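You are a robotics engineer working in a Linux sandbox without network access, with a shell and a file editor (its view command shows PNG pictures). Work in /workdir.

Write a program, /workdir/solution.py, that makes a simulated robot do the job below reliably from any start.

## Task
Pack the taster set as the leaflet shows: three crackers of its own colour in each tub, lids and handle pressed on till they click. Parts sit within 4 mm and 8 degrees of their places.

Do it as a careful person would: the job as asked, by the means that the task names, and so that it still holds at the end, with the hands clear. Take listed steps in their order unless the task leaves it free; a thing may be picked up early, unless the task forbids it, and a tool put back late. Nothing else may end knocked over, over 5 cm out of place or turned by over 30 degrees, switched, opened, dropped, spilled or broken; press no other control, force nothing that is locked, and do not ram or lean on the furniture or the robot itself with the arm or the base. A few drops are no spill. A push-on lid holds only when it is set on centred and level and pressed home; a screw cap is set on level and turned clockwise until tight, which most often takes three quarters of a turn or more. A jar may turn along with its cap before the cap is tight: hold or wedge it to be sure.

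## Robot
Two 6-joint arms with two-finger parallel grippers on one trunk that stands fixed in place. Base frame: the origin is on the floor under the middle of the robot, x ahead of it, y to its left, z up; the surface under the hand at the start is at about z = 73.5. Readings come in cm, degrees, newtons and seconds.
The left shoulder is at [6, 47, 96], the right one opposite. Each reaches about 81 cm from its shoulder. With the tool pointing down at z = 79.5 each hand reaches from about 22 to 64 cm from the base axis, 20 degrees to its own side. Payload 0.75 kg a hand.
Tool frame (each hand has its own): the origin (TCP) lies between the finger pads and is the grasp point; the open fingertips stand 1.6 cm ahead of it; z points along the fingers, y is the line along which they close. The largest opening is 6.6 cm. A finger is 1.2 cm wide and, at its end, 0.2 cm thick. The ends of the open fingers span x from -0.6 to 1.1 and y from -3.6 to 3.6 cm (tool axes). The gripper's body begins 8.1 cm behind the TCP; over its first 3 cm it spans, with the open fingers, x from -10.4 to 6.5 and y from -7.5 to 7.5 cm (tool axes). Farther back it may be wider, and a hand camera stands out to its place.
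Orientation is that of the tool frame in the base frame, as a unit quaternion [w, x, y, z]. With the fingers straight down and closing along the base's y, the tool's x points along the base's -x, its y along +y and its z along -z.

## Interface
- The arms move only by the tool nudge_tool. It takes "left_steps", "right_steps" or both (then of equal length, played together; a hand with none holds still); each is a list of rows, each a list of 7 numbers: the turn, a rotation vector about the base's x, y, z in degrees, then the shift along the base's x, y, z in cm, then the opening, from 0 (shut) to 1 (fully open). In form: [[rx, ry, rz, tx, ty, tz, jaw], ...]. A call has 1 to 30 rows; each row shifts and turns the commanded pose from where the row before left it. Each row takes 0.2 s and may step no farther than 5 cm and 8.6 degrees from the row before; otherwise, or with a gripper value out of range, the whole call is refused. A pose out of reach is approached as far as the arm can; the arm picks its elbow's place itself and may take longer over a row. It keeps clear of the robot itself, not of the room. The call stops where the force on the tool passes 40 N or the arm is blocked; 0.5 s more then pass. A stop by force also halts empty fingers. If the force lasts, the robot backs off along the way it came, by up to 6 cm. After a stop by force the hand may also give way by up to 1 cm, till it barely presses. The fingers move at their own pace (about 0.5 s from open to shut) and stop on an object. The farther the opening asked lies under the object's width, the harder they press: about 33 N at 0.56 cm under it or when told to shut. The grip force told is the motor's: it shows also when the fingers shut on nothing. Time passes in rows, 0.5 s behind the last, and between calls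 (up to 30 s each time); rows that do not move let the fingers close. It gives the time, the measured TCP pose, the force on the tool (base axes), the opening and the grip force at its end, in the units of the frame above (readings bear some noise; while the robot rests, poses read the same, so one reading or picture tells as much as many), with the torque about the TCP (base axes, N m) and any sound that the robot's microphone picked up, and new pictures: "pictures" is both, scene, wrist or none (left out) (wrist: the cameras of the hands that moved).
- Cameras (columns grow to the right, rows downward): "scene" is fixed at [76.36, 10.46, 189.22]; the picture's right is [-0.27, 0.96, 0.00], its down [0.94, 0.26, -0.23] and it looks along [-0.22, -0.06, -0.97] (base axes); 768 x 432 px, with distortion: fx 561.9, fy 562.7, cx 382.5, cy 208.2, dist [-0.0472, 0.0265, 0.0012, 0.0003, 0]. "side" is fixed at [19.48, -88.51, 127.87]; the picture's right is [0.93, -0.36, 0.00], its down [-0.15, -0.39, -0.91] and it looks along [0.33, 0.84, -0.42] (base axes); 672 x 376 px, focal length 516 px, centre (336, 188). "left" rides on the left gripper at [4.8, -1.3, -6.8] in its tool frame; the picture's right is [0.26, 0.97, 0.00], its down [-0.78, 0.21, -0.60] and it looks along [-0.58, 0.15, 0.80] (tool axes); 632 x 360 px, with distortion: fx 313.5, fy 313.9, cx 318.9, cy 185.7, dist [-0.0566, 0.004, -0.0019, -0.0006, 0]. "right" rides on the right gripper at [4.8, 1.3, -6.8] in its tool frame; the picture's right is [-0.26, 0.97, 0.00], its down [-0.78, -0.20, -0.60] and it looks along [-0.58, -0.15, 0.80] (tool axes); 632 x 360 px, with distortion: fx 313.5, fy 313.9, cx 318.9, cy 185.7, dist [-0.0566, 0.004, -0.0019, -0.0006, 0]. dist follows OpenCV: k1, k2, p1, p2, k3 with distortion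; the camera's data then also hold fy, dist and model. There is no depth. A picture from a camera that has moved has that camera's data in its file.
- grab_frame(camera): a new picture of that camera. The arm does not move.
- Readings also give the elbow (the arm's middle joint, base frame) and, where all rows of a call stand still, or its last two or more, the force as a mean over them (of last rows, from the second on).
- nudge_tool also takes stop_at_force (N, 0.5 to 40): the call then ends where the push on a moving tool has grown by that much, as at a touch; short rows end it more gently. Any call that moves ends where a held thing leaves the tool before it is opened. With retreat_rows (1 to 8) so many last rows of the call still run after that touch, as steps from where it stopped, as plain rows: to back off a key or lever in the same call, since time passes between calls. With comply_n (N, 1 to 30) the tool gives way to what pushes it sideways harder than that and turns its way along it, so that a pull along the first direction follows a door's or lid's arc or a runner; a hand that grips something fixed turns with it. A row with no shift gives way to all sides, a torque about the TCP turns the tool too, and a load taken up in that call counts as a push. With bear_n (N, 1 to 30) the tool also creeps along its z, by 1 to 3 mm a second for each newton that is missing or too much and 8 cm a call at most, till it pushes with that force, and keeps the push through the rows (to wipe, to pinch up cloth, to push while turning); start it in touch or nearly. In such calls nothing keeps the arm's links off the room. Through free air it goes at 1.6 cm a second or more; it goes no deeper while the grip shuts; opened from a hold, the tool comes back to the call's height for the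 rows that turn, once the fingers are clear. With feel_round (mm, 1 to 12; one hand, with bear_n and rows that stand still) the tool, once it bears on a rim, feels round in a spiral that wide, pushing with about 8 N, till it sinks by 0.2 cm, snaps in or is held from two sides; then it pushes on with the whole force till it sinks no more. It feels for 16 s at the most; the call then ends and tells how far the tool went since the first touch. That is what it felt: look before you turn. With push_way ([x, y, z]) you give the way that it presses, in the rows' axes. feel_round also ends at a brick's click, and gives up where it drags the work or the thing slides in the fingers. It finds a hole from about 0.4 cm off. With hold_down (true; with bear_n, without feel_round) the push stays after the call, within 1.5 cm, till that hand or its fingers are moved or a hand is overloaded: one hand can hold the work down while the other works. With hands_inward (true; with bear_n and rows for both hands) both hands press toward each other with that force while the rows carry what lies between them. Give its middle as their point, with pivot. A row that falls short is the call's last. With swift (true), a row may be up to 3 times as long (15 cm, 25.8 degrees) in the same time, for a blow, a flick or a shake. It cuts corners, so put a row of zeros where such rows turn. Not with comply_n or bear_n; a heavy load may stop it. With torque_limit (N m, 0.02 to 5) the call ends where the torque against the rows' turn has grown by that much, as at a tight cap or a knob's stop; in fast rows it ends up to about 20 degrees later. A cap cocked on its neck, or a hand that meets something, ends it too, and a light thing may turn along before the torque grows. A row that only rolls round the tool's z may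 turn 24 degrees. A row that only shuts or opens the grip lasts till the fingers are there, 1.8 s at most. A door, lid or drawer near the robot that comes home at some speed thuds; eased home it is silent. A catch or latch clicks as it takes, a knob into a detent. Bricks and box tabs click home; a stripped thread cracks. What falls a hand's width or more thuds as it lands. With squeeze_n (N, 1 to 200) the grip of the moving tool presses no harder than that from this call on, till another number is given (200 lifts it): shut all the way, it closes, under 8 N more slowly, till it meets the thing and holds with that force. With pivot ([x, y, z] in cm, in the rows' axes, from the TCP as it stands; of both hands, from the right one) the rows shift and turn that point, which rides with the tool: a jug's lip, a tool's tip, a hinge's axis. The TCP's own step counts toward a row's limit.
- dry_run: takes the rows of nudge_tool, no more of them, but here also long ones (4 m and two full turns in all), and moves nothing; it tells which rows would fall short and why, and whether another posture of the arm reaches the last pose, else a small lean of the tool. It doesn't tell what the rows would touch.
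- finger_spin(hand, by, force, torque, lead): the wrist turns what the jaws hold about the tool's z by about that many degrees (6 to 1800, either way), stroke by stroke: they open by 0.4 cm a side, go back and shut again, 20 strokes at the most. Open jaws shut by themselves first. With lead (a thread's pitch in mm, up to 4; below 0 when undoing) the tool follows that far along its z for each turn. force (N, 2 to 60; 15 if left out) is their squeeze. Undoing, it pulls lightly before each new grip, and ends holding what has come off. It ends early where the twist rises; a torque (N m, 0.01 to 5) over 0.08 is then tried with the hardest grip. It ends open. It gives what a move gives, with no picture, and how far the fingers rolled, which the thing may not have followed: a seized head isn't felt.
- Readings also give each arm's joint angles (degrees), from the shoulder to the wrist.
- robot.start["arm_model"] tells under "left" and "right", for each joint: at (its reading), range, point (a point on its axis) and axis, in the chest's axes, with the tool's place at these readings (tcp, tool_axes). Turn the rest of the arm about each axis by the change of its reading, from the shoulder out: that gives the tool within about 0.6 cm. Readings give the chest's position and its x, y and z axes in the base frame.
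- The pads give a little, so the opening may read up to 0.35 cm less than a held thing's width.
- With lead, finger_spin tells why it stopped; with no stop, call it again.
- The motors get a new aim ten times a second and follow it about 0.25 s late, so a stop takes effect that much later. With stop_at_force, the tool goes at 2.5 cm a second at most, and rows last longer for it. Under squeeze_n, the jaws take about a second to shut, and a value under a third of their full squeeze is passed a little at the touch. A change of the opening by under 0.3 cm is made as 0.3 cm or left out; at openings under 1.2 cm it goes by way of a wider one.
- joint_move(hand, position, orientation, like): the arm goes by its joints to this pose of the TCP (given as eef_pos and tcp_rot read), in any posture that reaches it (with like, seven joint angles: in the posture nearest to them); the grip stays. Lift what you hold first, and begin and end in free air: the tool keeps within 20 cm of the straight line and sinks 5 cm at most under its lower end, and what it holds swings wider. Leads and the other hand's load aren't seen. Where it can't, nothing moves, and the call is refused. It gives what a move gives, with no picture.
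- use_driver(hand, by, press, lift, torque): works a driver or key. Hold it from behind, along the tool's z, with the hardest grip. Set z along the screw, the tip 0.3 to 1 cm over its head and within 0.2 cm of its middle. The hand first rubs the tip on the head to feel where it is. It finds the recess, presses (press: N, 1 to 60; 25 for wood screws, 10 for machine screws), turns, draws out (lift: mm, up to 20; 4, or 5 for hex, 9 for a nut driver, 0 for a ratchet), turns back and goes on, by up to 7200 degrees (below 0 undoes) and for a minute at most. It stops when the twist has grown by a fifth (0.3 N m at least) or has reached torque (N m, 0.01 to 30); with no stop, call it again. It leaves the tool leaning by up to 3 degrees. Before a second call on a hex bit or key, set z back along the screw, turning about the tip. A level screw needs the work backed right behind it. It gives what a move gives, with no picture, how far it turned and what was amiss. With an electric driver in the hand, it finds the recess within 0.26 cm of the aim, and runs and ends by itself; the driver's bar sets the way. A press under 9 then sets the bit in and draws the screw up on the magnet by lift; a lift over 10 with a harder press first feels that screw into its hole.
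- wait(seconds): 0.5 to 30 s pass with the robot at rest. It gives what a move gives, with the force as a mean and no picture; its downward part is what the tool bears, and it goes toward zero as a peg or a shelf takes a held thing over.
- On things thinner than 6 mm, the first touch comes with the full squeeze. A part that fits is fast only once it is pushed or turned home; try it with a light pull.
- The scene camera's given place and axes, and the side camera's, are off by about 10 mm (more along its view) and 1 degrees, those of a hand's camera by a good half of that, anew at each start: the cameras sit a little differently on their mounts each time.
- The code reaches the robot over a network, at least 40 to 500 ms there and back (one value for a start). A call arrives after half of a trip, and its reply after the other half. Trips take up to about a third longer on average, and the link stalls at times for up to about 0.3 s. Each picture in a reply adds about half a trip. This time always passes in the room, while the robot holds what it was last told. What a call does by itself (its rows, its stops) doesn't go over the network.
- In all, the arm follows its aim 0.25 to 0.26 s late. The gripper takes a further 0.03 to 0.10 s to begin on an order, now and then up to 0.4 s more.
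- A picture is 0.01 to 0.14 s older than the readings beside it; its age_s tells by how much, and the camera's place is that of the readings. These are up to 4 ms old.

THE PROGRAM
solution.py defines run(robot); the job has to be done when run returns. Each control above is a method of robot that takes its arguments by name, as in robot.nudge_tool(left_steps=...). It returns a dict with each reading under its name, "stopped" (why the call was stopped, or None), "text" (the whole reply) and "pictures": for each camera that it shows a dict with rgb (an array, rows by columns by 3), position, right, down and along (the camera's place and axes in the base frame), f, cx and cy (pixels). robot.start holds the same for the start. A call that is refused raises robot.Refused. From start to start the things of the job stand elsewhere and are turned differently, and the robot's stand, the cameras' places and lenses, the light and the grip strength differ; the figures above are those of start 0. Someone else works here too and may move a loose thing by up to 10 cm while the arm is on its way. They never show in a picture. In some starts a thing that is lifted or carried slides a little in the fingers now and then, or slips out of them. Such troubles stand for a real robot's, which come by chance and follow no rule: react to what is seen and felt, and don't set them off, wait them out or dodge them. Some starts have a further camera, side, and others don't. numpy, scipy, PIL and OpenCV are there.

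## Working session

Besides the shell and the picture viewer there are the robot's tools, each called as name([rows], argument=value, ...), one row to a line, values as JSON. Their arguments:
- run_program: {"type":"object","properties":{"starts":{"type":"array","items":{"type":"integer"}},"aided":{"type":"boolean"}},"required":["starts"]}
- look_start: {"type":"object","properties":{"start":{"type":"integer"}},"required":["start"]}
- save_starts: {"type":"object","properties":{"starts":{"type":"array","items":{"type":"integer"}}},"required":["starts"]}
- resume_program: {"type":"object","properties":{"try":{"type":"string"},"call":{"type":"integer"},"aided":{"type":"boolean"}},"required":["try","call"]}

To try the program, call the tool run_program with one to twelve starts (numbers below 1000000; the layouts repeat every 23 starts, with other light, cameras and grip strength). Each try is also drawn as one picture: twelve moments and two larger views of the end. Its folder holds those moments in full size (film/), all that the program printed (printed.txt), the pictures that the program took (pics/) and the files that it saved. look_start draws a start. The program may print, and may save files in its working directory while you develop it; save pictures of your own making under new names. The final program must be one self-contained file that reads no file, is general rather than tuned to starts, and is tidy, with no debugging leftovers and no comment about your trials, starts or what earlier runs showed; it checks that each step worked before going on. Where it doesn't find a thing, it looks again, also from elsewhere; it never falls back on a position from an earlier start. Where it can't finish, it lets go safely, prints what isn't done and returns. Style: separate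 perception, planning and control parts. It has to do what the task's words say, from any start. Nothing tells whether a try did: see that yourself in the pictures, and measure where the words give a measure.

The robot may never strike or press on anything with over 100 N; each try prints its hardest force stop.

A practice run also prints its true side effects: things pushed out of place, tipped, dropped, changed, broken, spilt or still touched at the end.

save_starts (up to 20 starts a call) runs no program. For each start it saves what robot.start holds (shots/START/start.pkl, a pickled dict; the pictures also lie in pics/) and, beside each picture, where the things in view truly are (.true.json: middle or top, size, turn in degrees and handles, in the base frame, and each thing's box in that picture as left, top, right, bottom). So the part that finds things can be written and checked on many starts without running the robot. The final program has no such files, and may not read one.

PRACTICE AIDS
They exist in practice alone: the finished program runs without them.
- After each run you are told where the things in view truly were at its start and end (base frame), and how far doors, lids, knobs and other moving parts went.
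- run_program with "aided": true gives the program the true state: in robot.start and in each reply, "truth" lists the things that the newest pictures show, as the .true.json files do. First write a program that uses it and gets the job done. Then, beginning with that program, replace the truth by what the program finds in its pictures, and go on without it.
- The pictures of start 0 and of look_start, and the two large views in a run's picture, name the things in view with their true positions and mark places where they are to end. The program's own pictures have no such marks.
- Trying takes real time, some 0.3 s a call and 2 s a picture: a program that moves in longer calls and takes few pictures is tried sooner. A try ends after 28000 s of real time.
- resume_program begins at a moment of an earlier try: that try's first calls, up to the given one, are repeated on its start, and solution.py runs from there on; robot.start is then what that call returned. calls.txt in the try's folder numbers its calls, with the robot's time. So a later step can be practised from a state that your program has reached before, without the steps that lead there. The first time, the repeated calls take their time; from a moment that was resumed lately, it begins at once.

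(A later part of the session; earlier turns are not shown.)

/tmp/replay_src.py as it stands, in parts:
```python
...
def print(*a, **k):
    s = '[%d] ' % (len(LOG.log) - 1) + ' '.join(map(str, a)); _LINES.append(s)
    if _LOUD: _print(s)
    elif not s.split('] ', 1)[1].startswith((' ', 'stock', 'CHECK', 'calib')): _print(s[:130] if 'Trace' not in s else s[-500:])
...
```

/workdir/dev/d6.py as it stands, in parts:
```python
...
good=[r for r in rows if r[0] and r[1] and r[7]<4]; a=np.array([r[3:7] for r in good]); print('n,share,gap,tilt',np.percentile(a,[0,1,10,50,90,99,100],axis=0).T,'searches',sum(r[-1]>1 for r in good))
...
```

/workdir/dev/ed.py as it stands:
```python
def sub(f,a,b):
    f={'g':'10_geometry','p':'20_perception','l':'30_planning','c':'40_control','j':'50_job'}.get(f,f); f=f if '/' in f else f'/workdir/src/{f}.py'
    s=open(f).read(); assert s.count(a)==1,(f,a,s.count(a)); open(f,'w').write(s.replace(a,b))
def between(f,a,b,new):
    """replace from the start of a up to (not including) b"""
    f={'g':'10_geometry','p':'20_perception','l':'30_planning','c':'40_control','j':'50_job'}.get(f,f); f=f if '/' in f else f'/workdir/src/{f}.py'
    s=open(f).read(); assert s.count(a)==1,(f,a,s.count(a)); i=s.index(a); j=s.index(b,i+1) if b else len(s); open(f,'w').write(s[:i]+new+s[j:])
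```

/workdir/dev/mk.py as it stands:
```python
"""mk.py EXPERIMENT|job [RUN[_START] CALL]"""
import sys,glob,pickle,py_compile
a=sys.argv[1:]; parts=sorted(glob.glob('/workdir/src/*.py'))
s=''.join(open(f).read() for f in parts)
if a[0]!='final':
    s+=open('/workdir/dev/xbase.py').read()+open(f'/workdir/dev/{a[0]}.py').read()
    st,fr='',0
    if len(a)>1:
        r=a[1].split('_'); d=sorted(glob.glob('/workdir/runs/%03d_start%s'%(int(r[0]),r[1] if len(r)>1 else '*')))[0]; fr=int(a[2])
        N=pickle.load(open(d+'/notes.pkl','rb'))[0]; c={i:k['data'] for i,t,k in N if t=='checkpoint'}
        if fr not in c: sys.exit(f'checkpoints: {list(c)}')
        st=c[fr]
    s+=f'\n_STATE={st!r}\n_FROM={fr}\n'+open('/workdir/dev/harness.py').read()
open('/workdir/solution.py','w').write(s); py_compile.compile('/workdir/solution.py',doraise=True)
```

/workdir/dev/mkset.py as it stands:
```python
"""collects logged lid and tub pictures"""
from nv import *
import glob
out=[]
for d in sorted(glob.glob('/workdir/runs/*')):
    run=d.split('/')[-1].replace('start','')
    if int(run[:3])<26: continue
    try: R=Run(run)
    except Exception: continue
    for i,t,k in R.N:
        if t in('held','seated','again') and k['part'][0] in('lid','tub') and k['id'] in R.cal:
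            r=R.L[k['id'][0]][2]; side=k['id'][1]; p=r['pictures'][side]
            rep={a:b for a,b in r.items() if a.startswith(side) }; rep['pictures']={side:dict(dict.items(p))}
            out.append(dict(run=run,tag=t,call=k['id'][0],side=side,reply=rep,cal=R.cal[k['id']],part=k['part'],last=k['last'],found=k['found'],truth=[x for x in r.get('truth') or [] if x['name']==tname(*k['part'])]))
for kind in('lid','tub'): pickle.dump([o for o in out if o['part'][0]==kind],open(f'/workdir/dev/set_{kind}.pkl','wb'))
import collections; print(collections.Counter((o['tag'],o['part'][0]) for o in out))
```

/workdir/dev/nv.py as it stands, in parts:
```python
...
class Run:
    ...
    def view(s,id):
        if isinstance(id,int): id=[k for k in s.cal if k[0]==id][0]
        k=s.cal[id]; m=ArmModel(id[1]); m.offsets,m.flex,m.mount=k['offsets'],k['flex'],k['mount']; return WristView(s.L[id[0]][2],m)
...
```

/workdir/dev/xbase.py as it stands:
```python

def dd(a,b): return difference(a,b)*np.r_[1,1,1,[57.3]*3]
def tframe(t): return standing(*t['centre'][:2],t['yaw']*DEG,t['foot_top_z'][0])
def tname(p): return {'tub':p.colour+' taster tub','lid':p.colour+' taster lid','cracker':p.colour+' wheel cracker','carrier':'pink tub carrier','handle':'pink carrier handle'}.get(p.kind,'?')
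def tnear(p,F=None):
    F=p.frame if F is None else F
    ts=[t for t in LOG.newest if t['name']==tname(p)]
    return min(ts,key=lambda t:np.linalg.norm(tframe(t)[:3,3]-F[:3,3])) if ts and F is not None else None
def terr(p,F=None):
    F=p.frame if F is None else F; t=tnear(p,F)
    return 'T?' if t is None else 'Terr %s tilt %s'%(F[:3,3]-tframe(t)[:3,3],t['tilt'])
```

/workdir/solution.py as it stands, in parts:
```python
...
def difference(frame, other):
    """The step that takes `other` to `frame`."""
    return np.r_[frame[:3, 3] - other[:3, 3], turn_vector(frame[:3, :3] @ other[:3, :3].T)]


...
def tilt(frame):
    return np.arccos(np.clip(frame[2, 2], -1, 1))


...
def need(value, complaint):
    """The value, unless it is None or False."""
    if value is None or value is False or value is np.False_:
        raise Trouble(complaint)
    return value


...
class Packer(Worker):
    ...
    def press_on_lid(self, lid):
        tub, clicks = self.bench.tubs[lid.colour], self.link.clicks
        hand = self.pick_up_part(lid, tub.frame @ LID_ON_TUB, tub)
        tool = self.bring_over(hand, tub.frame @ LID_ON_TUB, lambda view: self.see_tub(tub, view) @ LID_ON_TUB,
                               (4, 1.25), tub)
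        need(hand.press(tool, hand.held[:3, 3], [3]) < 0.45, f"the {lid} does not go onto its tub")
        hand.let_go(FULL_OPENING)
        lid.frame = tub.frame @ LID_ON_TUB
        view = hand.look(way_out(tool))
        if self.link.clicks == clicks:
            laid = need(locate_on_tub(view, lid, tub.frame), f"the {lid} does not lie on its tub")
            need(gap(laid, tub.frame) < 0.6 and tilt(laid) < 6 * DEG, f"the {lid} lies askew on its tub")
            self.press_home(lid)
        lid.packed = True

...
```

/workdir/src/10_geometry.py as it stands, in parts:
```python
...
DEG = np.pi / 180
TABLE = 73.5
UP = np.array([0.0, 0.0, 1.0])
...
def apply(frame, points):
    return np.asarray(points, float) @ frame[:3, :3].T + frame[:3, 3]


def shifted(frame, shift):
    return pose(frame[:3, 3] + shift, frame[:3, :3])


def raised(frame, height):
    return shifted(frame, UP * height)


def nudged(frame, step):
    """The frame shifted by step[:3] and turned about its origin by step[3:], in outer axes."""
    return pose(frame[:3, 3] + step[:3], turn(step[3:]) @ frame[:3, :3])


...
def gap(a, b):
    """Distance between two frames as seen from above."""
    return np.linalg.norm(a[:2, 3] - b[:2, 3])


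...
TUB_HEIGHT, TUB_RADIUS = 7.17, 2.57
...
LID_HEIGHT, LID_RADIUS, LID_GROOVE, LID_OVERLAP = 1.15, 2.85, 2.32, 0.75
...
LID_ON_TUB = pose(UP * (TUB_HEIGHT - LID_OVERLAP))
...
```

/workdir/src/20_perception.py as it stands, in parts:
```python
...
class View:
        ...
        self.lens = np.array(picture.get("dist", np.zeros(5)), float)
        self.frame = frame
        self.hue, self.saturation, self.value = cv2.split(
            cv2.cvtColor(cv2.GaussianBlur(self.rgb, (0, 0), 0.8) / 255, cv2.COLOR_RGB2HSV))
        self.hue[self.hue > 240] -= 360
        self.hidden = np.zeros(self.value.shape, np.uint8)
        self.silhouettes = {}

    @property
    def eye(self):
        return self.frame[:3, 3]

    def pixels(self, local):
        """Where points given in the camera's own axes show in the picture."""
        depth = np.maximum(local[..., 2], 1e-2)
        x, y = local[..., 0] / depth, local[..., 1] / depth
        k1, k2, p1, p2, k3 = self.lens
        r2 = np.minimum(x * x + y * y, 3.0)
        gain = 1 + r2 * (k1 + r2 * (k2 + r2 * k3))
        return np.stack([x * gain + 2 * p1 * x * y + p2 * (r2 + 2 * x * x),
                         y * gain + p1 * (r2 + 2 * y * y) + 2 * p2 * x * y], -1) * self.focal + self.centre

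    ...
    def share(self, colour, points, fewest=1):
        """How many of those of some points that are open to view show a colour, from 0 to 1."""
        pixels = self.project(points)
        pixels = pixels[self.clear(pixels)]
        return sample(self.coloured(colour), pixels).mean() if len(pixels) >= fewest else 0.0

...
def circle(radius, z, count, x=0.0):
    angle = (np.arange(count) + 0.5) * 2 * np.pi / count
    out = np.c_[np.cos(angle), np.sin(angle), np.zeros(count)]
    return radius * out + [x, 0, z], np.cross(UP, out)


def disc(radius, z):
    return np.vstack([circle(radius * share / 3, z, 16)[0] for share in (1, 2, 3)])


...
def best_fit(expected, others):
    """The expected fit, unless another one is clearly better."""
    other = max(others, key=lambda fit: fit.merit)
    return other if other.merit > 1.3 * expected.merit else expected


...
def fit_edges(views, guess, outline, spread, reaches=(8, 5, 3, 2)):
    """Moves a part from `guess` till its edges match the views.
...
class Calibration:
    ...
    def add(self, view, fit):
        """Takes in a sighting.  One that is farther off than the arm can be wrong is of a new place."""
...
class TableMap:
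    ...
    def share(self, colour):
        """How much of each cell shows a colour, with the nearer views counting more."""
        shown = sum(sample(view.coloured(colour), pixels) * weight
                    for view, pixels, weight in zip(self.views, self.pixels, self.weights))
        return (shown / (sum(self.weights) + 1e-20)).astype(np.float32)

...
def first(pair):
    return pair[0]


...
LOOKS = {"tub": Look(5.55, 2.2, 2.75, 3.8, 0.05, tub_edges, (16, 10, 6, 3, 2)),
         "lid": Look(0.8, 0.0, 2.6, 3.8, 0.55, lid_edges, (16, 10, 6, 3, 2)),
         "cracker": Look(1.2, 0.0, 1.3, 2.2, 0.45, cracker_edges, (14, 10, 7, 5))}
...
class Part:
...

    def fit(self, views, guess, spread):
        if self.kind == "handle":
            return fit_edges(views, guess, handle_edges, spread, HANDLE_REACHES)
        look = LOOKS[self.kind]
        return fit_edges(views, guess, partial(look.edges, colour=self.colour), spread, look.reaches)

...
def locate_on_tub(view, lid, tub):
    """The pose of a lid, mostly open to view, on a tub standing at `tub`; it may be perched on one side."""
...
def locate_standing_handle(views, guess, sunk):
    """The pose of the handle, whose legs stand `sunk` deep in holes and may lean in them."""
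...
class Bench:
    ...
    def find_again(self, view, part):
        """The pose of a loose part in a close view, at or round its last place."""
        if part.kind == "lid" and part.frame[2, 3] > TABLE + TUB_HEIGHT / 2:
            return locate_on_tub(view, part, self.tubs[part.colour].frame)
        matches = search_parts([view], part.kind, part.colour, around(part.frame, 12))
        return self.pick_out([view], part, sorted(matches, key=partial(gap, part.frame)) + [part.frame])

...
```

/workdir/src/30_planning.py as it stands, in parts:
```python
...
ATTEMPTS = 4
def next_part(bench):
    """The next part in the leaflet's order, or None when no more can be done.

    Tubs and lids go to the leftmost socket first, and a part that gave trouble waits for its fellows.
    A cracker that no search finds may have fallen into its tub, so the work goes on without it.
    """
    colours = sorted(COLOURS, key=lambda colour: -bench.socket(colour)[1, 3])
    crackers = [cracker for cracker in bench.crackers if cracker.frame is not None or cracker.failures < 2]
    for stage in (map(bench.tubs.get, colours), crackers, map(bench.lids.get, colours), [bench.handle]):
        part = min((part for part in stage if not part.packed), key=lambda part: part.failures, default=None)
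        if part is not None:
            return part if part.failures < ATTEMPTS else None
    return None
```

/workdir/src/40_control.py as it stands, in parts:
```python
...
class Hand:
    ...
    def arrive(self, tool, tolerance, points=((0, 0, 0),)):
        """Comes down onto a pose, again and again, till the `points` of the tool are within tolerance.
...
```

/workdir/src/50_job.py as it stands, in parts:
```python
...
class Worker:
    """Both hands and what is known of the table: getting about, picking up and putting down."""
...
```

```bash
cd /workdir/dev; python - <<'E'
from ed import *
between('p','def locate_on_tub(','def locate_standing_handle(','''def locate_on_tub(view, lid, tub):
    """The pose of a lid that lies on a tub standing at `tub`, be it perched on one side of the rim."""
    seat, face = tub @ LID_ON_TUB, disc(2.4, LID_HEIGHT)
    edges = partial(lid_edges, colour=lid.colour, on_tub=True)
    fit = fit_edges([view], seat, edges, np.r_[0.5, 0.5, 0.15, [2 * DEG] * 3], LOOKS["lid"].reaches)
    if not fit.good(30, 0.75) and view.share(lid.colour, apply(seat, face), 30) > 0.3:
        perches = [nudged(seat, np.r_[aside * way + 0.4 * UP, lean * DEG * axis])
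                   for way, axis in zip(*circle(1, 0, 8)) for aside, lean in ((0.7, -10), (1.4, -20), (1.4, 20))]
        fit = best_fit(fit, [lid.fit([view], perch, np.r_[0.5, 0.5, 0.25, [5 * DEG] * 3]) for perch in perches])
    covered = view.share(lid.colour, apply(fit.frame, face), 17) > 0.6
    return fit.frame if covered and fit.good(30, 0.55) and gap(fit.frame, tub) < 2.5 else None


''')
E
python mkset.py; python d6.py > /tmp/d6.txt; cut -c1-150 /tmp/d6.txt | sed 's/np.float64//g; s/np\.//g' | head -42; python d3.py | head -2
```

```text
Counter({('seated', 'tub'): 1895, ('held', 'tub'): 635, ('seated', 'lid'): 578, ('held', 'lid'): 440, ('again', 'tub'): 435, ('again', 'lid'): 435})
Counter({(True_, True, True): 405, (False, False, False): 166, (True_, True, False): 5, (True_, False, False): 1, (True_, False, True): 1}
n,share,gap,tilt [[ 37.    57.02  75.    91.   104.   109.99 115.  ]
 [  0.6    0.66   0.75   0.89   0.96   1.     1.  ]
 [  0.01   0.02   0.05   0.13   0.26   0.47   0.78]
 [  0.1    0.1    0.4    0.9    2.     2.8    3.  ]] searches 40
(True_, False, False, 28, (0.97), (0.1), (0.6), 0, '026_3156', 331, 'green', 1)
(True_, True, True, 110, (0.92), (1.08), (19.5), 19, '038_707096', 313, 'red', 25)
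(True_, True, False, 50, (0.67), (1.05), (18.4), 22, '038_707096', 338, 'red', 25)
(True_, True, True, 108, (0.92), (1.31), (22.1), 22, '038_707096', 340, 'red', 25)
(True_, True, True, 112, (0.93), (1.53), (21.2), 22, '038_707096', 341, 'red', 25)
(True_, True, True, 91, (0.89), (1.47), (21.8), 22, '038_707096', 343, 'red', 25)
(True_, True, True, 114, (0.95), (1.03), (18.9), 19, '038_710135', 369, 'red', 25)
(True_, True, False, 93, (0.88), (1.33), (22.1), 22, '038_710135', 393, 'red', 25)
(True_, True, False, 118, (0.98), (1.51), (22.7), 22, '038_710135', 395, 'red', 25)
(True_, False, True, 20, (0.48), (0.33), (0.6), 0, '039_719252', 349, 'green', 1)
table [[ 0.    0.    0.04  0.14  0.19]
 [ 0.81  0.85  0.97  1.    1.  ]
 [-0.14 -0.07 -0.01  0.06  0.17]
 [-0.04 -0.03 -0.    0.03  0.07]
 [-0.07 -0.03  0.02  0.11  0.14]]
worst tilt (True_, True, True, 98, (0.9), (0.07), (3.0), 0, '031_64646', 334, 'red', 1)
worst tilt (True_, True, True, 76, (0.71), (0.3), (3.0), 0, '033_430019', 355, 'green', 25)
worst tilt (True_, True, True, 93, (0.87), (0.04), (2.9), 0, '033_420013', 327, 'red', 1)
worst tilt (True_, True, True, 104, (0.93), (0.04), (2.8), 0, '036_610007', 291, 'orange', 1)
worst tilt (True_, True, True, 83, (0.91), (0.22), (2.8), 0, '039_710135', 348, 'green', 1)
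worst tilt (True_, True, True, 91, (0.84), (0.09), (2.8), 0, '039_713174', 308, 'green', 1)
worst tilt (True_, True, True, 101, (0.92), (0.08), (2.8), 0, '039_715200', 294, 'orange', 1)
worst tilt (True_, True, True, 96, (0.9), (0.03), (2.7), 0, '031_123456', 287, 'orange', 1)
worst tilt (True_, True, True, 83, (0.81), (0.14), (2.7), 0, '031_75757', 309, 'red', 1)
worst tilt (True_, True, True, 106, (0.95), (0.2), (2.6), 0, '038_701018', 305, 'orange', 1)
worst share (True_, True, True, 60, (0.6), (0.12), (1.2), 0, '031_345678', 371, 'orange', 25)
worst share (True_, True, True, 67, (0.63), (0.02), (0.6), 0, '033_410007', 353, 'orange', 25)
worst share (True_, True, True, 66, (0.64), (0.13), (2.5), 0, '031_31337', 392, 'green', 25)
worst share (True_, True, True, 66, (0.65), (0.14), (2.4), 0, '031_345678', 371, 'green', 25)
worst share (True_, True, True, 71, (0.66), (0.12), (0.8), 0, '033_470043', 353, 'orange', 25)
worst share (True_, True, True, 74, (0.67), (0.11), (1.1), 0, '039_715200', 372, 'orange', 25)
worst share (True_, True, True, 72, (0.69), (0.08), (1.3), 0, '031_86868', 310, 'orange', 25)
worst share (True_, True, True, 75, (0.69), (0.26), (0.6), 0, '031_86868', 376, 'orange', 25)
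worst share (True_, True, True, 74, (0.7), (0.27), (0.7), 0, '033_430019', 355, 'orange', 25)
worst share (True_, True, True, 75, (0.7), (0.07), (0.3), 0, '034_540085', 535, 'orange', 25)
first 205 move [0.09 0.2  0.45 1.86] deg [ 0.72  1.09  2.96 22.93] n [62. 65. 71. 79.] share [0.75 0.79 0.82 0.88] searches 2 mean [-0.05  0.01  0.04 -0.09 -0.52  0.01]
later 235 move [0.04 0.1  0.3  0.49] deg [0.41 1.06 2.25 5.2 ] n [49. 51. 68. 81.] share [0.68 0.71 0.79 0.9 ] searches 6 mean [-0.01 -0.    0.    0.16 -0.04 -0.06]
```

```bash
cd /workdir/dev; sed -n 80,200p job.py; (cat job.py; cat <<'E'

_bo=Worker.bring_over; _DONE=set(); _RNG=np.random.default_rng()
def _bring(j,hand,seat,find,heights,host=None):
    tool=_bo(j,hand,seat,find,heights,host); p=hand.load
    if p.kind=='lid' and p.colour not in _DONE:
        _DONE.add(p.colour); a=_RNG.uniform(0,7); d=_RNG.uniform(.6,1.3); print('INJECT',p,round(a/DEG),round(d,2))
        tool=shifted(tool,d*np.array([np.cos(a),np.sin(a),0])); hand.arrive(raised(tool,1.25),.1,[hand.held[:3,3]]); tool=raised(tool,.45)
    return tool
Worker.bring_over=_bring
E
) > askew.py; grep CHECKPOINT ../runs/039_start719252/dbg.txt | tail -5;  grep CHECKPOINT ../runs/039_start705070/dbg.txt | tail -5; grep CHECKPOINT ../runs/039_start707096/dbg.txt | tail -5
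```

```text
    c=LOG.truth.get('pink tub carrier')
    if not c: return
    C=inverse(tframe(c))
    if abs(wrap(heading(tframe(c))-heading(b.carrier.frame)))>2: C=pose(axes=about_z(np.pi))@C
    print('  IN',[(t['name'].split()[0][0]+t['name'].split()[-1][:2],(p-[SOCKET_X.get(t['name'].split()[0],0),0,0]).round(1).tolist(),t['tilt']) for t in LOG.newest for p in [apply(C,t['centre'])] if abs(p[0])<12 and abs(p[1])<4 and t['name']!='pink tub carrier' and (t['name'].split()[0]==getattr(b,'_c',None) or not hasattr(b,'_c'))])
def run(robot):
    job=resumed(); going=True
    if job is None:
        job=Packer(robot); going=attempt("Getting ready",job.get_ready,ATTEMPTS)
    job.link.reply=robot.start if _FROM else job.link.reply
    while going and (p:=next_part(job.bench)) is not None:
        checkpoint(job,str(p)); going=job.step(p); job.bench._c=p.colour; inside(job.bench)
    job.finish()
[224] CHECKPOINT red cracker
[240] CHECKPOINT red lid
[265] CHECKPOINT orange lid
[292] CHECKPOINT green lid
[314] CHECKPOINT pink handle
[233] CHECKPOINT red cracker
[253] CHECKPOINT green lid
[287] CHECKPOINT orange lid
[318] CHECKPOINT red lid
[343] CHECKPOINT pink handle
[235] CHECKPOINT red cracker
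[253] CHECKPOINT green lid
[278] CHECKPOINT orange lid
[301] CHECKPOINT red lid
[324] CHECKPOINT pink handle
```

```bash
cd /workdir/dev; python mk.py askew 39_719252 240
```

```text
(no output)
```

resume_program(try="039_start719252", call=240, aided=true)

```text
start 719252: the program ran to its end; ended at 865 s after 214 calls; force stops 0; side effects: none; picture: runs/040_start719252/film.png
truly, at the start (base frame, cm): pink tub carrier middle [45.0, 3.9, 74.7], turned 174.0 degrees; green taster tub middle [73.1, -26.0, 77.1], turned 51.0 degrees; green wheel cracker middle [43.5, 30.1, 74.7], turned -129.0 degrees; green wheel cracker middle [50.1, 18.9, 74.7], turned 143.0 degrees; green wheel cracker middle [53.9, 36.4, 74.7], turned -85.0 degrees; orange taster tub middle [49.0, -6.8, 77.1], turned 27.0 degrees; orange wheel cracker middle [44.7, 18.7, 74.7], turned -93.0 degrees; orange wheel cracker middle [48.6, 36.0, 74.7], turned 90.0 degrees; orange wheel cracker middle [55.0, 25.2, 74.7], turned 73.0 degrees; red taster tub middle [41.2, -19.0, 77.1], turned 3.0 degrees; red wheel cracker middle [43.0, 35.1, 74.7], turned 87.0 degrees; red wheel cracker middle [49.5, 24.9, 74.7], turned -11.0 degrees; red wheel cracker middle [54.4, 30.5, 74.7], turned 176.0 degrees; green taster lid middle [41.9, -33.0, 74.1], turned -125.0 degrees; orange taster lid middle [49.6, -16.3, 74.1], turned 154.0 degrees; red taster lid middle [54.4, -30.8, 74.1], turned 67.0 degrees
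truly, at the end (base frame, cm): pink tub carrier middle [28.6, 2.9, 74.7], turned 90.0 degrees; green taster tub middle [28.6, -4.3, 77.8], turned 164.0 degrees; green wheel cracker middle [28.1, -4.5, 75.4], turned -172.0 degrees; green wheel cracker middle [29.5, -3.8, 77.5], turned 77.0 degrees; green wheel cracker middle [27.7, -4.4, 77.6], turned -119.0 degrees; orange taster tub middle [28.5, 3.0, 77.8], turned 51.0 degrees; orange wheel cracker middle [28.5, 2.4, 75.4], turned -113.0 degrees; orange wheel cracker middle [28.8, 4.0, 77.3], turned -9.0 degrees; orange wheel cracker middle [27.9, 2.4, 77.6], turned -22.0 degrees; red taster tub middle [28.6, 10.1, 77.8], turned 36.0 degrees; red wheel cracker middle [27.8, 10.3, 78.5], turned 50.0 degrees; red wheel cracker middle [29.2, 10.1, 77.1], turned 15.0 degrees; red wheel cracker middle [28.1, 10.0, 75.4], turned 172.0 degrees; green taster lid middle [28.6, -4.3, 81.2], turned -151.0 degrees; orange taster lid middle [35.5, 7.8, 74.4], turned 59.0 degrees; red taster lid middle [28.6, 10.1, 81.2], turned 105.0 degrees
[253] INJECT red lid 142 1.1
[258] Packing the red lid: the red lid lies askew on its tub.
[288] INJECT orange lid 39 1.23
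[293] Packing the orange lid: the orange lid lies askew on its tub.
[322] INJECT green lid 15 0.83
[329] Packing the green lid: the green lid lies askew on its tub.
[374] Packing the orange lid: the orange lid is not where it was.
[417] Packing the orange lid: there is no way to move the orange lid.
[435] Packing the orange lid: there is no way to move the orange lid.
[454] Not done. Not packed: orange lid, pink handle.
[454] real s 422 cpu 23
```

```bash
cd /workdir/dev; grep -v "press \[" ../runs/040_start719252/dbg.txt | sed -n '/INJECT orange/,$p' | grep -i "orange\|plan\|!!\|grip" | cut -c1-190 | head -50
```

```text
[288] INJECT orange lid 39 1.23
[291]   let go orange lid [29.72  3.76 81.28] F [5.4, 11.8, 1.9] w 5.65
[293]   on tub orange lid [  1.     0.72   0.49 -12.46  16.74   0.83] (32 0.34) Terr [-0.02 -0.31  1.5 ] tilt 21
[293] Packing the orange lid: the orange lid lies askew on its tub.
[311]   on tub orange lid [  0.73   0.9    0.47 -12.87  15.35   1.05] (57 0.56) Terr [-0.09 -0.15  1.49] tilt 21
[311] stock green lid ([41.9, -33.1], 0.1); orange lid ([29.6, 3.7], 0.1); red lid ([27.8, 10.9], 0.2) stand (array([66. , -0.8]), 88)
[311]   plan right cost 0.0 lean 0 az -0>-0
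[317]   grip 5.63 12.9 at [ 0.06  0.1  -0.01  0.12 -0.11 -0.16]
[347]   on tub orange lid [  0.8    0.98   0.45 -13.31  15.36   1.11] (40 0.44) Terr [-0.04 -0.06  1.57] tilt 21
[347] stock green lid ([30.0, -4.3], 0.3); orange lid ([29.7, 3.8], 0.1); red lid ([27.8, 11.0], 0.1) stand (array([66. , -0.8]), 88)
[347]   plan left cost 0.0 lean 0 az 0>-0
[356]   grip 5.73 12.8 at [ 0.08  0.07 -0.06 -0.1   0.03  0.  ]
[372] CHECKPOINT orange lid
[372]   plan right cost 0.1 lean 8 az 0>-0
[374]   on tub orange lid None (25 0.29) Terr [-5.84 -3.96  7.77] tilt 173
[374]   find orange lid None (25 0.29) Terr [-5.84 -3.96  7.77] tilt 173
[374] Packing the orange lid: the orange lid is not where it was.
[392]   on tub orange lid None (35 0.35) Terr [-5.84 -3.96  7.77] tilt 173
[392]   on tub orange lid None (43 0.41) Terr [-5.84 -3.96  7.77] tilt 173
[392]   seated orange tub [ 0.02  0.01 -0.03 -0.14 -0.27  0.  ] True (167 0.97) Terr [ 0.4  -0.14 -0.03] tilt 0
[392] stock green lid ([30.0, -4.3], 0.3); orange lid ([35.9, 7.6], 0.5) stand (array([66. , -0.8]), 88)
[392]   plan left cost 0.3 lean 8 az 36>0
[399]   grip 5.71 16.2 at [-0.13  0.1  -0.05  0.22  0.29  0.01]
[417] CHECKPOINT orange lid
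[417] Packing the orange lid: there is no way to move the orange lid.
[435]   on tub orange lid None (34 0.34) Terr [ 0.39 -0.24  0.27] tilt 173
[435]   on tub orange lid None (44 0.44) Terr [ 0.39 -0.24  0.27] tilt 173
[435]   seated orange tub [-0.01  0.06 -0.02 -0.1  -0.27  0.  ] True (169 0.98) Terr [ 0.4  -0.11 -0.02] tilt 0
[435] stock orange lid ([35.9, 7.5], 0.5) stand (array([66. , -0.8]), 88)
[435] CHECKPOINT orange lid
[435] Packing the orange lid: there is no way to move the orange lid.
[452]   on tub orange lid None (32 0.32) Terr [ 0.44 -0.26  0.23] tilt 173
[452]   on tub orange lid None (46 0.43) Terr [ 0.44 -0.26  0.23] tilt 173
[452]   seated orange tub [-0.04  0.03 -0.04 -0.07 -0.19  0.  ] True (169 0.98) Terr [ 0.35 -0.12 -0.04] tilt 0
[452] stock orange lid ([35.8, 7.5], 0.4) stand (array([66. , -0.8]), 88)
[454] Not done. Not packed: orange lid, pink handle.
```

```bash
cd /workdir/runs; ls -d 0[2-4]*/ | wc -l; grep -il "slipped\|left the tool" */dbg.txt */printed.txt 2>/dev/null | tr '\n' ' '; grep -h "slipped\|left the tool\|thud" 0[2-4]*/dbg.txt | cut -c1-200 | head -20; echo; grep "SLID" 02[5-9]*/dbg.txt 03*/dbg.txt | grep -v "^034\|^038" | cut -c1-150
```

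```text
116
033_start480049/dbg.txt 034_start520073/dbg.txt 034_start530079/dbg.txt 034_start540085/dbg.txt 034_start550091/dbg.txt 034_start560097/dbg.txt 034_start570103/dbg.txt 020_start1/printed.txt 033_start480049/printed.txt 034_start520073/printed.txt 034_start530079/printed.txt 034_start540085/printed.txt 034_start550091/printed.txt 034_start560097/printed.txt 034_start570103/printed.txt [37] !! stopped in row 5 (right hand): the held thing left the tool; the commanded pose is now the measured one None
[37] Packing the green tub: the pink carrier has slipped out of the fingers.
[193] Packing the red cracker: the red cracker has slipped out of the fingers.
[261] Packing the red cracker: the red cracker has slipped out of the fingers.
[208] Packing the green cracker: the green cracker has slipped out of the fingers.
[291] Packing the red lid: the red lid has slipped out of the fingers.
[72] Packing the orange tub: the orange tub has slipped out of the fingers.
[149] Packing the green cracker: the green cracker has slipped out of the fingers.
[224] Packing the orange cracker: the orange cracker has slipped out of the fingers.
[289] Packing the orange cracker: the orange cracker has slipped out of the fingers.
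[384] Packing the red lid: the red lid has slipped out of the fingers.
[411] Packing the orange lid: the orange lid has slipped out of the fingers.
[106] Packing the green tub: the green tub has slipped out of the fingers.
[109] Packing the green cracker: the green cracker has slipped out of the fingers.
[157] Packing the red cracker: the red cracker has slipped out of the fingers.
[270] Packing the orange cracker: the orange cracker has slipped out of the fingers.
[419] Packing the red lid: the red lid has slipped out of the fingers.
[71] Packing the orange tub: the orange tub has slipped out of the fingers.
[113] Packing the red tub: the red tub has slipped out of the fingers.

031_start53535/dbg.txt:[264] !! SLID green lid [-0.07  0.    0.02 -0.01 -6.   -0.03]
031_start53535/dbg.txt:[312] !! SLID red lid [-0.97 -0.22  0.5  -0.05 10.11 -0.01]
031_start53535/dbg.txt:[313] !! SLID red lid [ 0.97  0.23 -0.51 -0.22 -9.91  0.02]
032_start20011/dbg.txt:[390] !! SLID pink handle [ -1.07   0.85   0.07  -5.99 -22.6    5.68]
032_start20011/dbg.txt:[396] !! SLID pink handle [ 1.09 -0.57  0.47  1.09  4.06  4.56]
036_start620013/dbg.txt:[328] !! SLID red lid [-0.36 -0.06  0.2  -0.26  5.03  0.03]
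039_start713174/dbg.txt:[50] !! SLID red tub [-0.47  0.05 -0.52 -0.91 -1.49  0.29]
```

```bash
cd /workdir/dev; grep -h "slipped\|left the tool" ../runs/020_start1/printed.txt | cut -c1-200; python - <<'E'
from ed import *
sub('p','''    def fit(self, views, guess, spread):
''','''    @property
    def on_tub(self):
        return self.kind == "lid" and self.frame is not None and self.frame[2, 3] > TABLE + TUB_HEIGHT / 2

    def fit(self, views, guess, spread):
''')
sub('p','''        if part.kind == "lid" and part.frame[2, 3] > TABLE + TUB_HEIGHT / 2:
''','''        if part.on_tub:
''')
sub('l','''    Tubs and lids go to the leftmost socket first, and a part that gave trouble waits for its fellows.
    A cracker that no search finds may have fallen into its tub, so the work goes on without it.
''','''    Tubs and lids go to the leftmost socket first.  A part that gave trouble waits for its fellows,
    unless it is a lid that lies loose on its tub.  A cracker that no search finds may have fallen
    into its tub, so the work goes on without it.
''')
sub('l','''        part = min((part for part in stage if not part.packed), key=lambda part: part.failures, default=None)
        if part is not None:
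            return part if part.failures < ATTEMPTS else None
''','''        waiting = sorted((part for part in stage if not part.packed), key=lambda part: (not part.on_tub, part.failures))
        if waiting:
            return next((part for part in waiting if part.failures < ATTEMPTS), None)
''')
E
python mk.py askew 39_719252 240
```

```text
[448] !! stopped in row 2 (right hand): the held thing left the tool; the commanded pose is now the measured one None
[448] Packing the red lid: stopped in row 2 (right hand): the held thing left the tool.
```

resume_program(try="039_start719252", call=240, aided=true)

```text
start 719252: the program ran to its end; ended at 940 s after 271 calls; force stops 1, the hardest at 40 N; side effects: none; picture: runs/041_start719252/film.png
truly, at the start (base frame, cm): pink tub carrier middle [45.0, 3.9, 74.7], turned 174.0 degrees; green taster tub middle [73.1, -26.0, 77.1], turned 51.0 degrees; green wheel cracker middle [43.5, 30.1, 74.7], turned -129.0 degrees; green wheel cracker middle [50.1, 18.9, 74.7], turned 143.0 degrees; green wheel cracker middle [53.9, 36.4, 74.7], turned -85.0 degrees; orange taster tub middle [49.0, -6.8, 77.1], turned 27.0 degrees; orange wheel cracker middle [44.7, 18.7, 74.7], turned -93.0 degrees; orange wheel cracker middle [48.6, 36.0, 74.7], turned 90.0 degrees; orange wheel cracker middle [55.0, 25.2, 74.7], turned 73.0 degrees; red taster tub middle [41.2, -19.0, 77.1], turned 3.0 degrees; red wheel cracker middle [43.0, 35.1, 74.7], turned 87.0 degrees; red wheel cracker middle [49.5, 24.9, 74.7], turned -11.0 degrees; red wheel cracker middle [54.4, 30.5, 74.7], turned 176.0 degrees; green taster lid middle [41.9, -33.0, 74.1], turned -125.0 degrees; orange taster lid middle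 [49.6, -16.3, 74.1], turned 154.0 degrees; red taster lid middle [54.4, -30.8, 74.1], turned 67.0 degrees
truly, at the end (base frame, cm): 
[253] INJECT red lid 171 1.16
[258] Packing the red lid: the red lid lies askew on its tub.
[312] INJECT orange lid 62 0.96
[318] Packing the orange lid: the orange lid lies askew on its tub.
[371] INJECT green lid 286 1.02
[376] Packing the green lid: the green lid does not lie on its tub.
[401] !! SLID green lid [-0.1  -0.09  0.07  1.4  -5.47 -0.11]
[418] !! stopped in row 2 (right hand): the force on the tool passed its limit at 40 N (the readings are from after the stop); the
[418] Packing the green lid: stopped in row 2 (right hand): the force on the tool passed its limit at 40 N (the readings are from 
[451] Packing the green lid: the green lid lies askew on its tub.
[483] Packing the green lid: the green lid does not go onto its tub.
[511] Not done. Not packed: green lid, pink handle.
[511] real s 518 cpu 29
```

```bash
cd /workdir/dev; sed -n '/INJECT green/,$p' ../runs/041_start719252/dbg.txt | grep -v "carrier\|seated [ro]" | cut -c1-170 | head -90
```

```text
[371] INJECT green lid 286 1.02
[374]      press [0.04 0.02 0.29] [-2.9, -5.3, 14.2] 
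[374]      press [0.06 0.06 0.33] [1.1, 1.6, -0.1] 
[374]   let go green lid [29.23 -5.29 81.37] F [1.1, 1.6, -0.1] w 5.63
[376]   on tub green lid None (22 0.25) Terr [-4.22  7.12  7.2 ] tilt 170
[376] Packing the green lid: the green lid does not lie on its tub.
[394]   on tub green lid None (43 0.43) Terr [-4.22  7.12  7.2 ] tilt 170
[394]   on tub green lid None (31 0.33) Terr [-4.22  7.12  7.2 ] tilt 170
[394]   seated green tub [ 0.17 -0.04 -0.02 -0.16 -0.19  0.  ] True (170 0.97) Terr [ 0.37 -0.1  -0.02] tilt 0
[394] stock green lid ([33.6, -10.9], 0.8) stand (array([66. , -1.2]), 88)
[394]   IN [('gtu', [0.0, -0.1, 4.3], 0), ('gcr', [-0.1, 0.2, 1.9], 0), ('gcr', [0.2, -1.1, 4.1], 103), ('gcr', [-0.2, 0.5, 4.1], 75)]
[394] CHECKPOINT green lid
[394]   plan right cost 1.5 lean 4 az 72>-0
[395]   find green lid [-0.3  -0.67  0.55] (53 0.65) Terr [ 0.17 -0.08  0.74] tilt 170
[397]   find green lid [ 0.07 -0.05  0.21] (67 0.73) Terr [ 0.24 -0.13  0.95] tilt 170
[400]   grip 5.73 12.7 at [-0.05  0.04 -0.03  0.01 -0.14 -0.23]
[401]   held [-0.1  -0.09  0.07  1.4  -5.47 -0.11] (65 0.82) Terr [ 0.19 -0.08  0.89] tilt 170
[401] !! SLID green lid [-0.1  -0.09  0.07  1.4  -5.47 -0.11]
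[401]   seated green tub [ 0.    0.08  0.    0.24 -0.13 -0.  ] True (101 1.00) Terr [0.21 0.03 0.  ] tilt 0
[405]   held [-0.    0.01  0.03  0.68 -1.95 -0.03] (65 0.78) Terr [ 0.27 -0.12  0.52] tilt 175
[407]      press [0.16 0.08 0.29] [-2.6, -4.6, 11.2] 
[407]      press [0.13 0.1  0.29] [1.6, 1.2, 0.6] 
[407]   let go green lid [29.01 -4.19 80.89] F [1.6, 1.2, 0.6] w 5.69
[409]   on tub green lid [-0.05 -0.04  1.18 -0.61  1.   -0.04] (59 0.66) Terr [ 0.14 -0.14  0.4 ] tilt 180
[418] !! stopped in row 2 (right hand): the force on the tool passed its limit at 40 N (the readings are from after the stop); the commanded pose is now the measured one 
[418]      press [ 0.1  -0.18 -0.  ] [0.2, 0.0, 11.4] 
[418]      press [ 0.1  -0.17 -0.01] [-2.2, -3.9, 16.1] 
[418]      press [ 0.09 -0.15 -0.02] [-0.3, -1.7, 23.0] 
[418]      press [ 0.08 -0.16 -0.03] [-1.9, -4.8, 27.0] 
[418]      press [ 0.09 -0.15 -0.03] [-0.8, -2.6, 33.5] 
[418]      press [ 0.08 -0.17 -0.04] [-2.1, -2.9, 35.8] 
[418]      press [ 0.07 -0.12  0.01] [-1.7, -3.4, 1.3] 
[418] Packing the green lid: stopped in row 2 (right hand): the force on the tool passed its limit at 40 N (the readings are from after the stop).
[436]   on tub green lid [ 0.16  0.12  0.8  -0.01 -0.2  -0.15] (49 0.59) Terr [ 0.31 -0.19  0.02] tilt 180
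[436] stock green lid ([29.0, -4.3], 0.2) stand (array([66. , -0.8]), 88)
[436]   IN [('gtu', [0.1, -0.1, 4.3], 0), ('gcr', [-0.1, 0.2, 1.9], 0), ('gcr', [0.3, -1.1, 4.1], 104), ('gcr', [-0.2, 0.5, 4.1], 74), ('gli', [0.2, -0.1, 8.5], 180)]
[436] CHECKPOINT green lid
[436]   plan right cost 0.0 lean 0 az -0>-0
[437]   on tub green lid [-0.04  0.03  1.18 -0.31  1.36 -0.13] (59 0.63) Terr [ 0.1  -0.22  0.4 ] tilt 180
[437]   find green lid [-0.21 -0.03  0.38] (59 0.63) Terr [ 0.1  -0.22  0.4 ] tilt 180
[439]   on tub green lid [-0.04  0.06  1.07  2.06 -0.91 -0.02] (29 0.36) Terr [ 0.09 -0.2   0.29] tilt 180
[439]   find green lid [-0.    0.03 -0.11] (29 0.36) Terr [ 0.09 -0.2   0.29] tilt 180
[442]   grip 5.69 12.8 at [ 0.16 -0.    0.05  0.19  0.05  0.15]
[443]   held [-0.12 -0.01  0.07 -1.72  3.63  0.04] (69 0.84) Terr [ 0.17 -0.13  0.42] tilt 178
[443]   seated green tub [-0.02  0.12  0.01  0.22  0.04  0.  ] True (90 0.99) Terr [0.13 0.01 0.01] tilt 0
[447]   held [ 0.12  0.07 -0.09  1.86 -0.55 -0.03] (70 0.72) Terr [ 0.03 -0.14  0.47] tilt 178
[449]      press [0.15 0.13 0.41] [-1.1, -0.7, 12.0] 
[449]      press [0.16 0.17 0.36] [1.7, 4.4, 1.0] 
[449]   let go green lid [28.87 -4.23 81.08] F [1.7, 4.4, 1.0] w 5.67
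[451]   on tub green lid [-0.06 -0.01  1.11  4.81 -3.48 -0.14] (49 0.60) Terr [-0.03 -0.23  0.34] tilt 180
[451] Packing the green lid: the green lid lies askew on its tub.
[469]   on tub green lid [ 0.33 -0.01  0.75  0.2  -0.9  -0.18] (73 0.87) Terr [ 0.38 -0.25 -0.03] tilt 180
[469] stock green lid ([29.2, -4.3], 0.4) stand (array([66. , -0.8]), 88)
[469]   IN [('gtu', [0.1, -0.1, 4.3], 0), ('gcr', [-0.1, 0.2, 1.9], 0), ('gcr', [0.3, -1.1, 4.1], 104), ('gcr', [-0.2, 0.5, 4.1], 74), ('gli', [0.2, -0.2, 8.5], 180)]
[469] CHECKPOINT green lid
[469]   plan right cost 0.0 lean 0 az -0>0
[470]   on tub green lid [ 0.02 -0.07  1.1   6.81 -2.54 -0.75] (55 0.62) Terr [ 0.05 -0.21  0.33] tilt 180
[470]   find green lid [-0.32  0.03  0.35] (55 0.62) Terr [ 0.05 -0.21  0.33] tilt 180
[472]   on tub green lid [-0.04 -0.07  1.13  4.5  -5.59  0.23] (36 0.43) Terr [-0.01 -0.22  0.36] tilt 180
[472]   find green lid [-0.06 -0.    0.03] (36 0.43) Terr [-0.01 -0.22  0.36] tilt 180
[475]   grip 5.65 15.6 at [ 0.1  -0.01  0.09  0.14 -0.1  -0.05]
[476]   held [ 0.06  0.11  0.09 -1.2   1.48 -0.07] (70 0.70) Terr [-0.08 -0.25  0.77] tilt 174
[476]   seated green tub [-0.04 -0.11  0.    0.18  0.07 -0.  ] True (71 0.99) Terr [ 0.2  -0.05  0.  ] tilt 0
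[481]   held [-0.03 -0.01  0.02  0.62 -0.68  0.04] (68 0.69) Terr [ 0.02 -0.21  0.52] tilt 176
[483]      press [0.39 0.23 1.01] [2.5, 3.6, 20.3] 
[483]      press [0.39 0.27 1.04] [3.1, 3.9, 1.6] 
[483] Packing the green lid: the green lid does not go onto its tub.
[485]   held [ 0.02 -0.   -0.09  0.54 -0.71  0.03] (61 0.64) Terr [-0.   -0.24  0.49] tilt 177
[489]   let go green lid [42.12 -3.13 73.93] F [-9.8, -10.9, 12.4] w 5.63
[509]   on tub green lid None (32 0.33) Terr [-0.1  0.3  0. ] tilt 178
[509]   on tub green lid None (31 0.32) Terr [-0.1  0.3  0. ] tilt 178
[509]   seated green tub [ 0.14 -0.09 -0.   -0.21 -0.13  0.  ] True (176 1.00) Terr [ 0.31 -0.14 -0.  ] tilt 0
[509] stock green lid ([42.5, -3.2], 0.2) stand (array([66. , -0.8]), 88)
[509]   IN [('gtu', [0.0, -0.1, 4.3], 0), ('gcr', [-0.2, 0.3, 1.9], 0), ('gcr', [0.3, -1.1, 4.0], 106), ('gcr', [-0.4, 0.5, 4.1], 71)]
[511] Not done. Not packed: green lid, pink handle.
[511] real s 518 cpu 29
```

```bash
cd /workdir/dev; grep -h "on tub" ../runs/039_*/dbg.txt | python -c "
import sys,re,numpy as np
a=np.array([[float(x) for x in re.search(r'lid \[(.*?)\]',l).group(1).split()] for l in sys.stdin if 'None' not in l]); print(len(a),np.percentile(a[:,2],[0,5,50,95,100]),np.percentile(np.linalg.norm(a[:,:3],axis=1),[50,95,98,100]))"
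python - <<'E'
from ed import *
sub('j','''            need(gap(laid, tub.frame) < 0.6 and tilt(laid) < 6 * DEG, f"the {lid} lies askew on its tub")
''','''            need(np.linalg.norm(difference(laid, lid.frame)[:3]) < 0.7 and tilt(laid) < 6 * DEG,
                 f"the {lid} does not sit right on its tub")
''')
E
python mk.py final; awk 'length>120' ../solution.py; python -m pyflakes ../solution.py 2>&1 | head; python - <<'E'
import ast,re
s=open('/workdir/solution.py').read(); t=ast.parse(s)
names=set()
for n in ast.walk(t):
    if isinstance(n,(ast.FunctionDef,ast.ClassDef)): names.add(n.name)
    if isinstance(n,ast.Name) and isinstance(n.ctx,ast.Store): names.add(n.id)
    if isinstance(n,ast.Attribute) and isinstance(n.ctx,ast.Store): names.add(n.attr)
print([n for n in names if len(re.findall(r'\b'+n+r'\b',s))<2]); print(len(s.splitlines()))
E
```

```text
73 [-0.25  -0.154  0.05   0.194  0.46 ] [0.19621417 0.31184172 0.36988625 0.88487287]
python3.13: No module named pyflakes
['__str__']
2230
```

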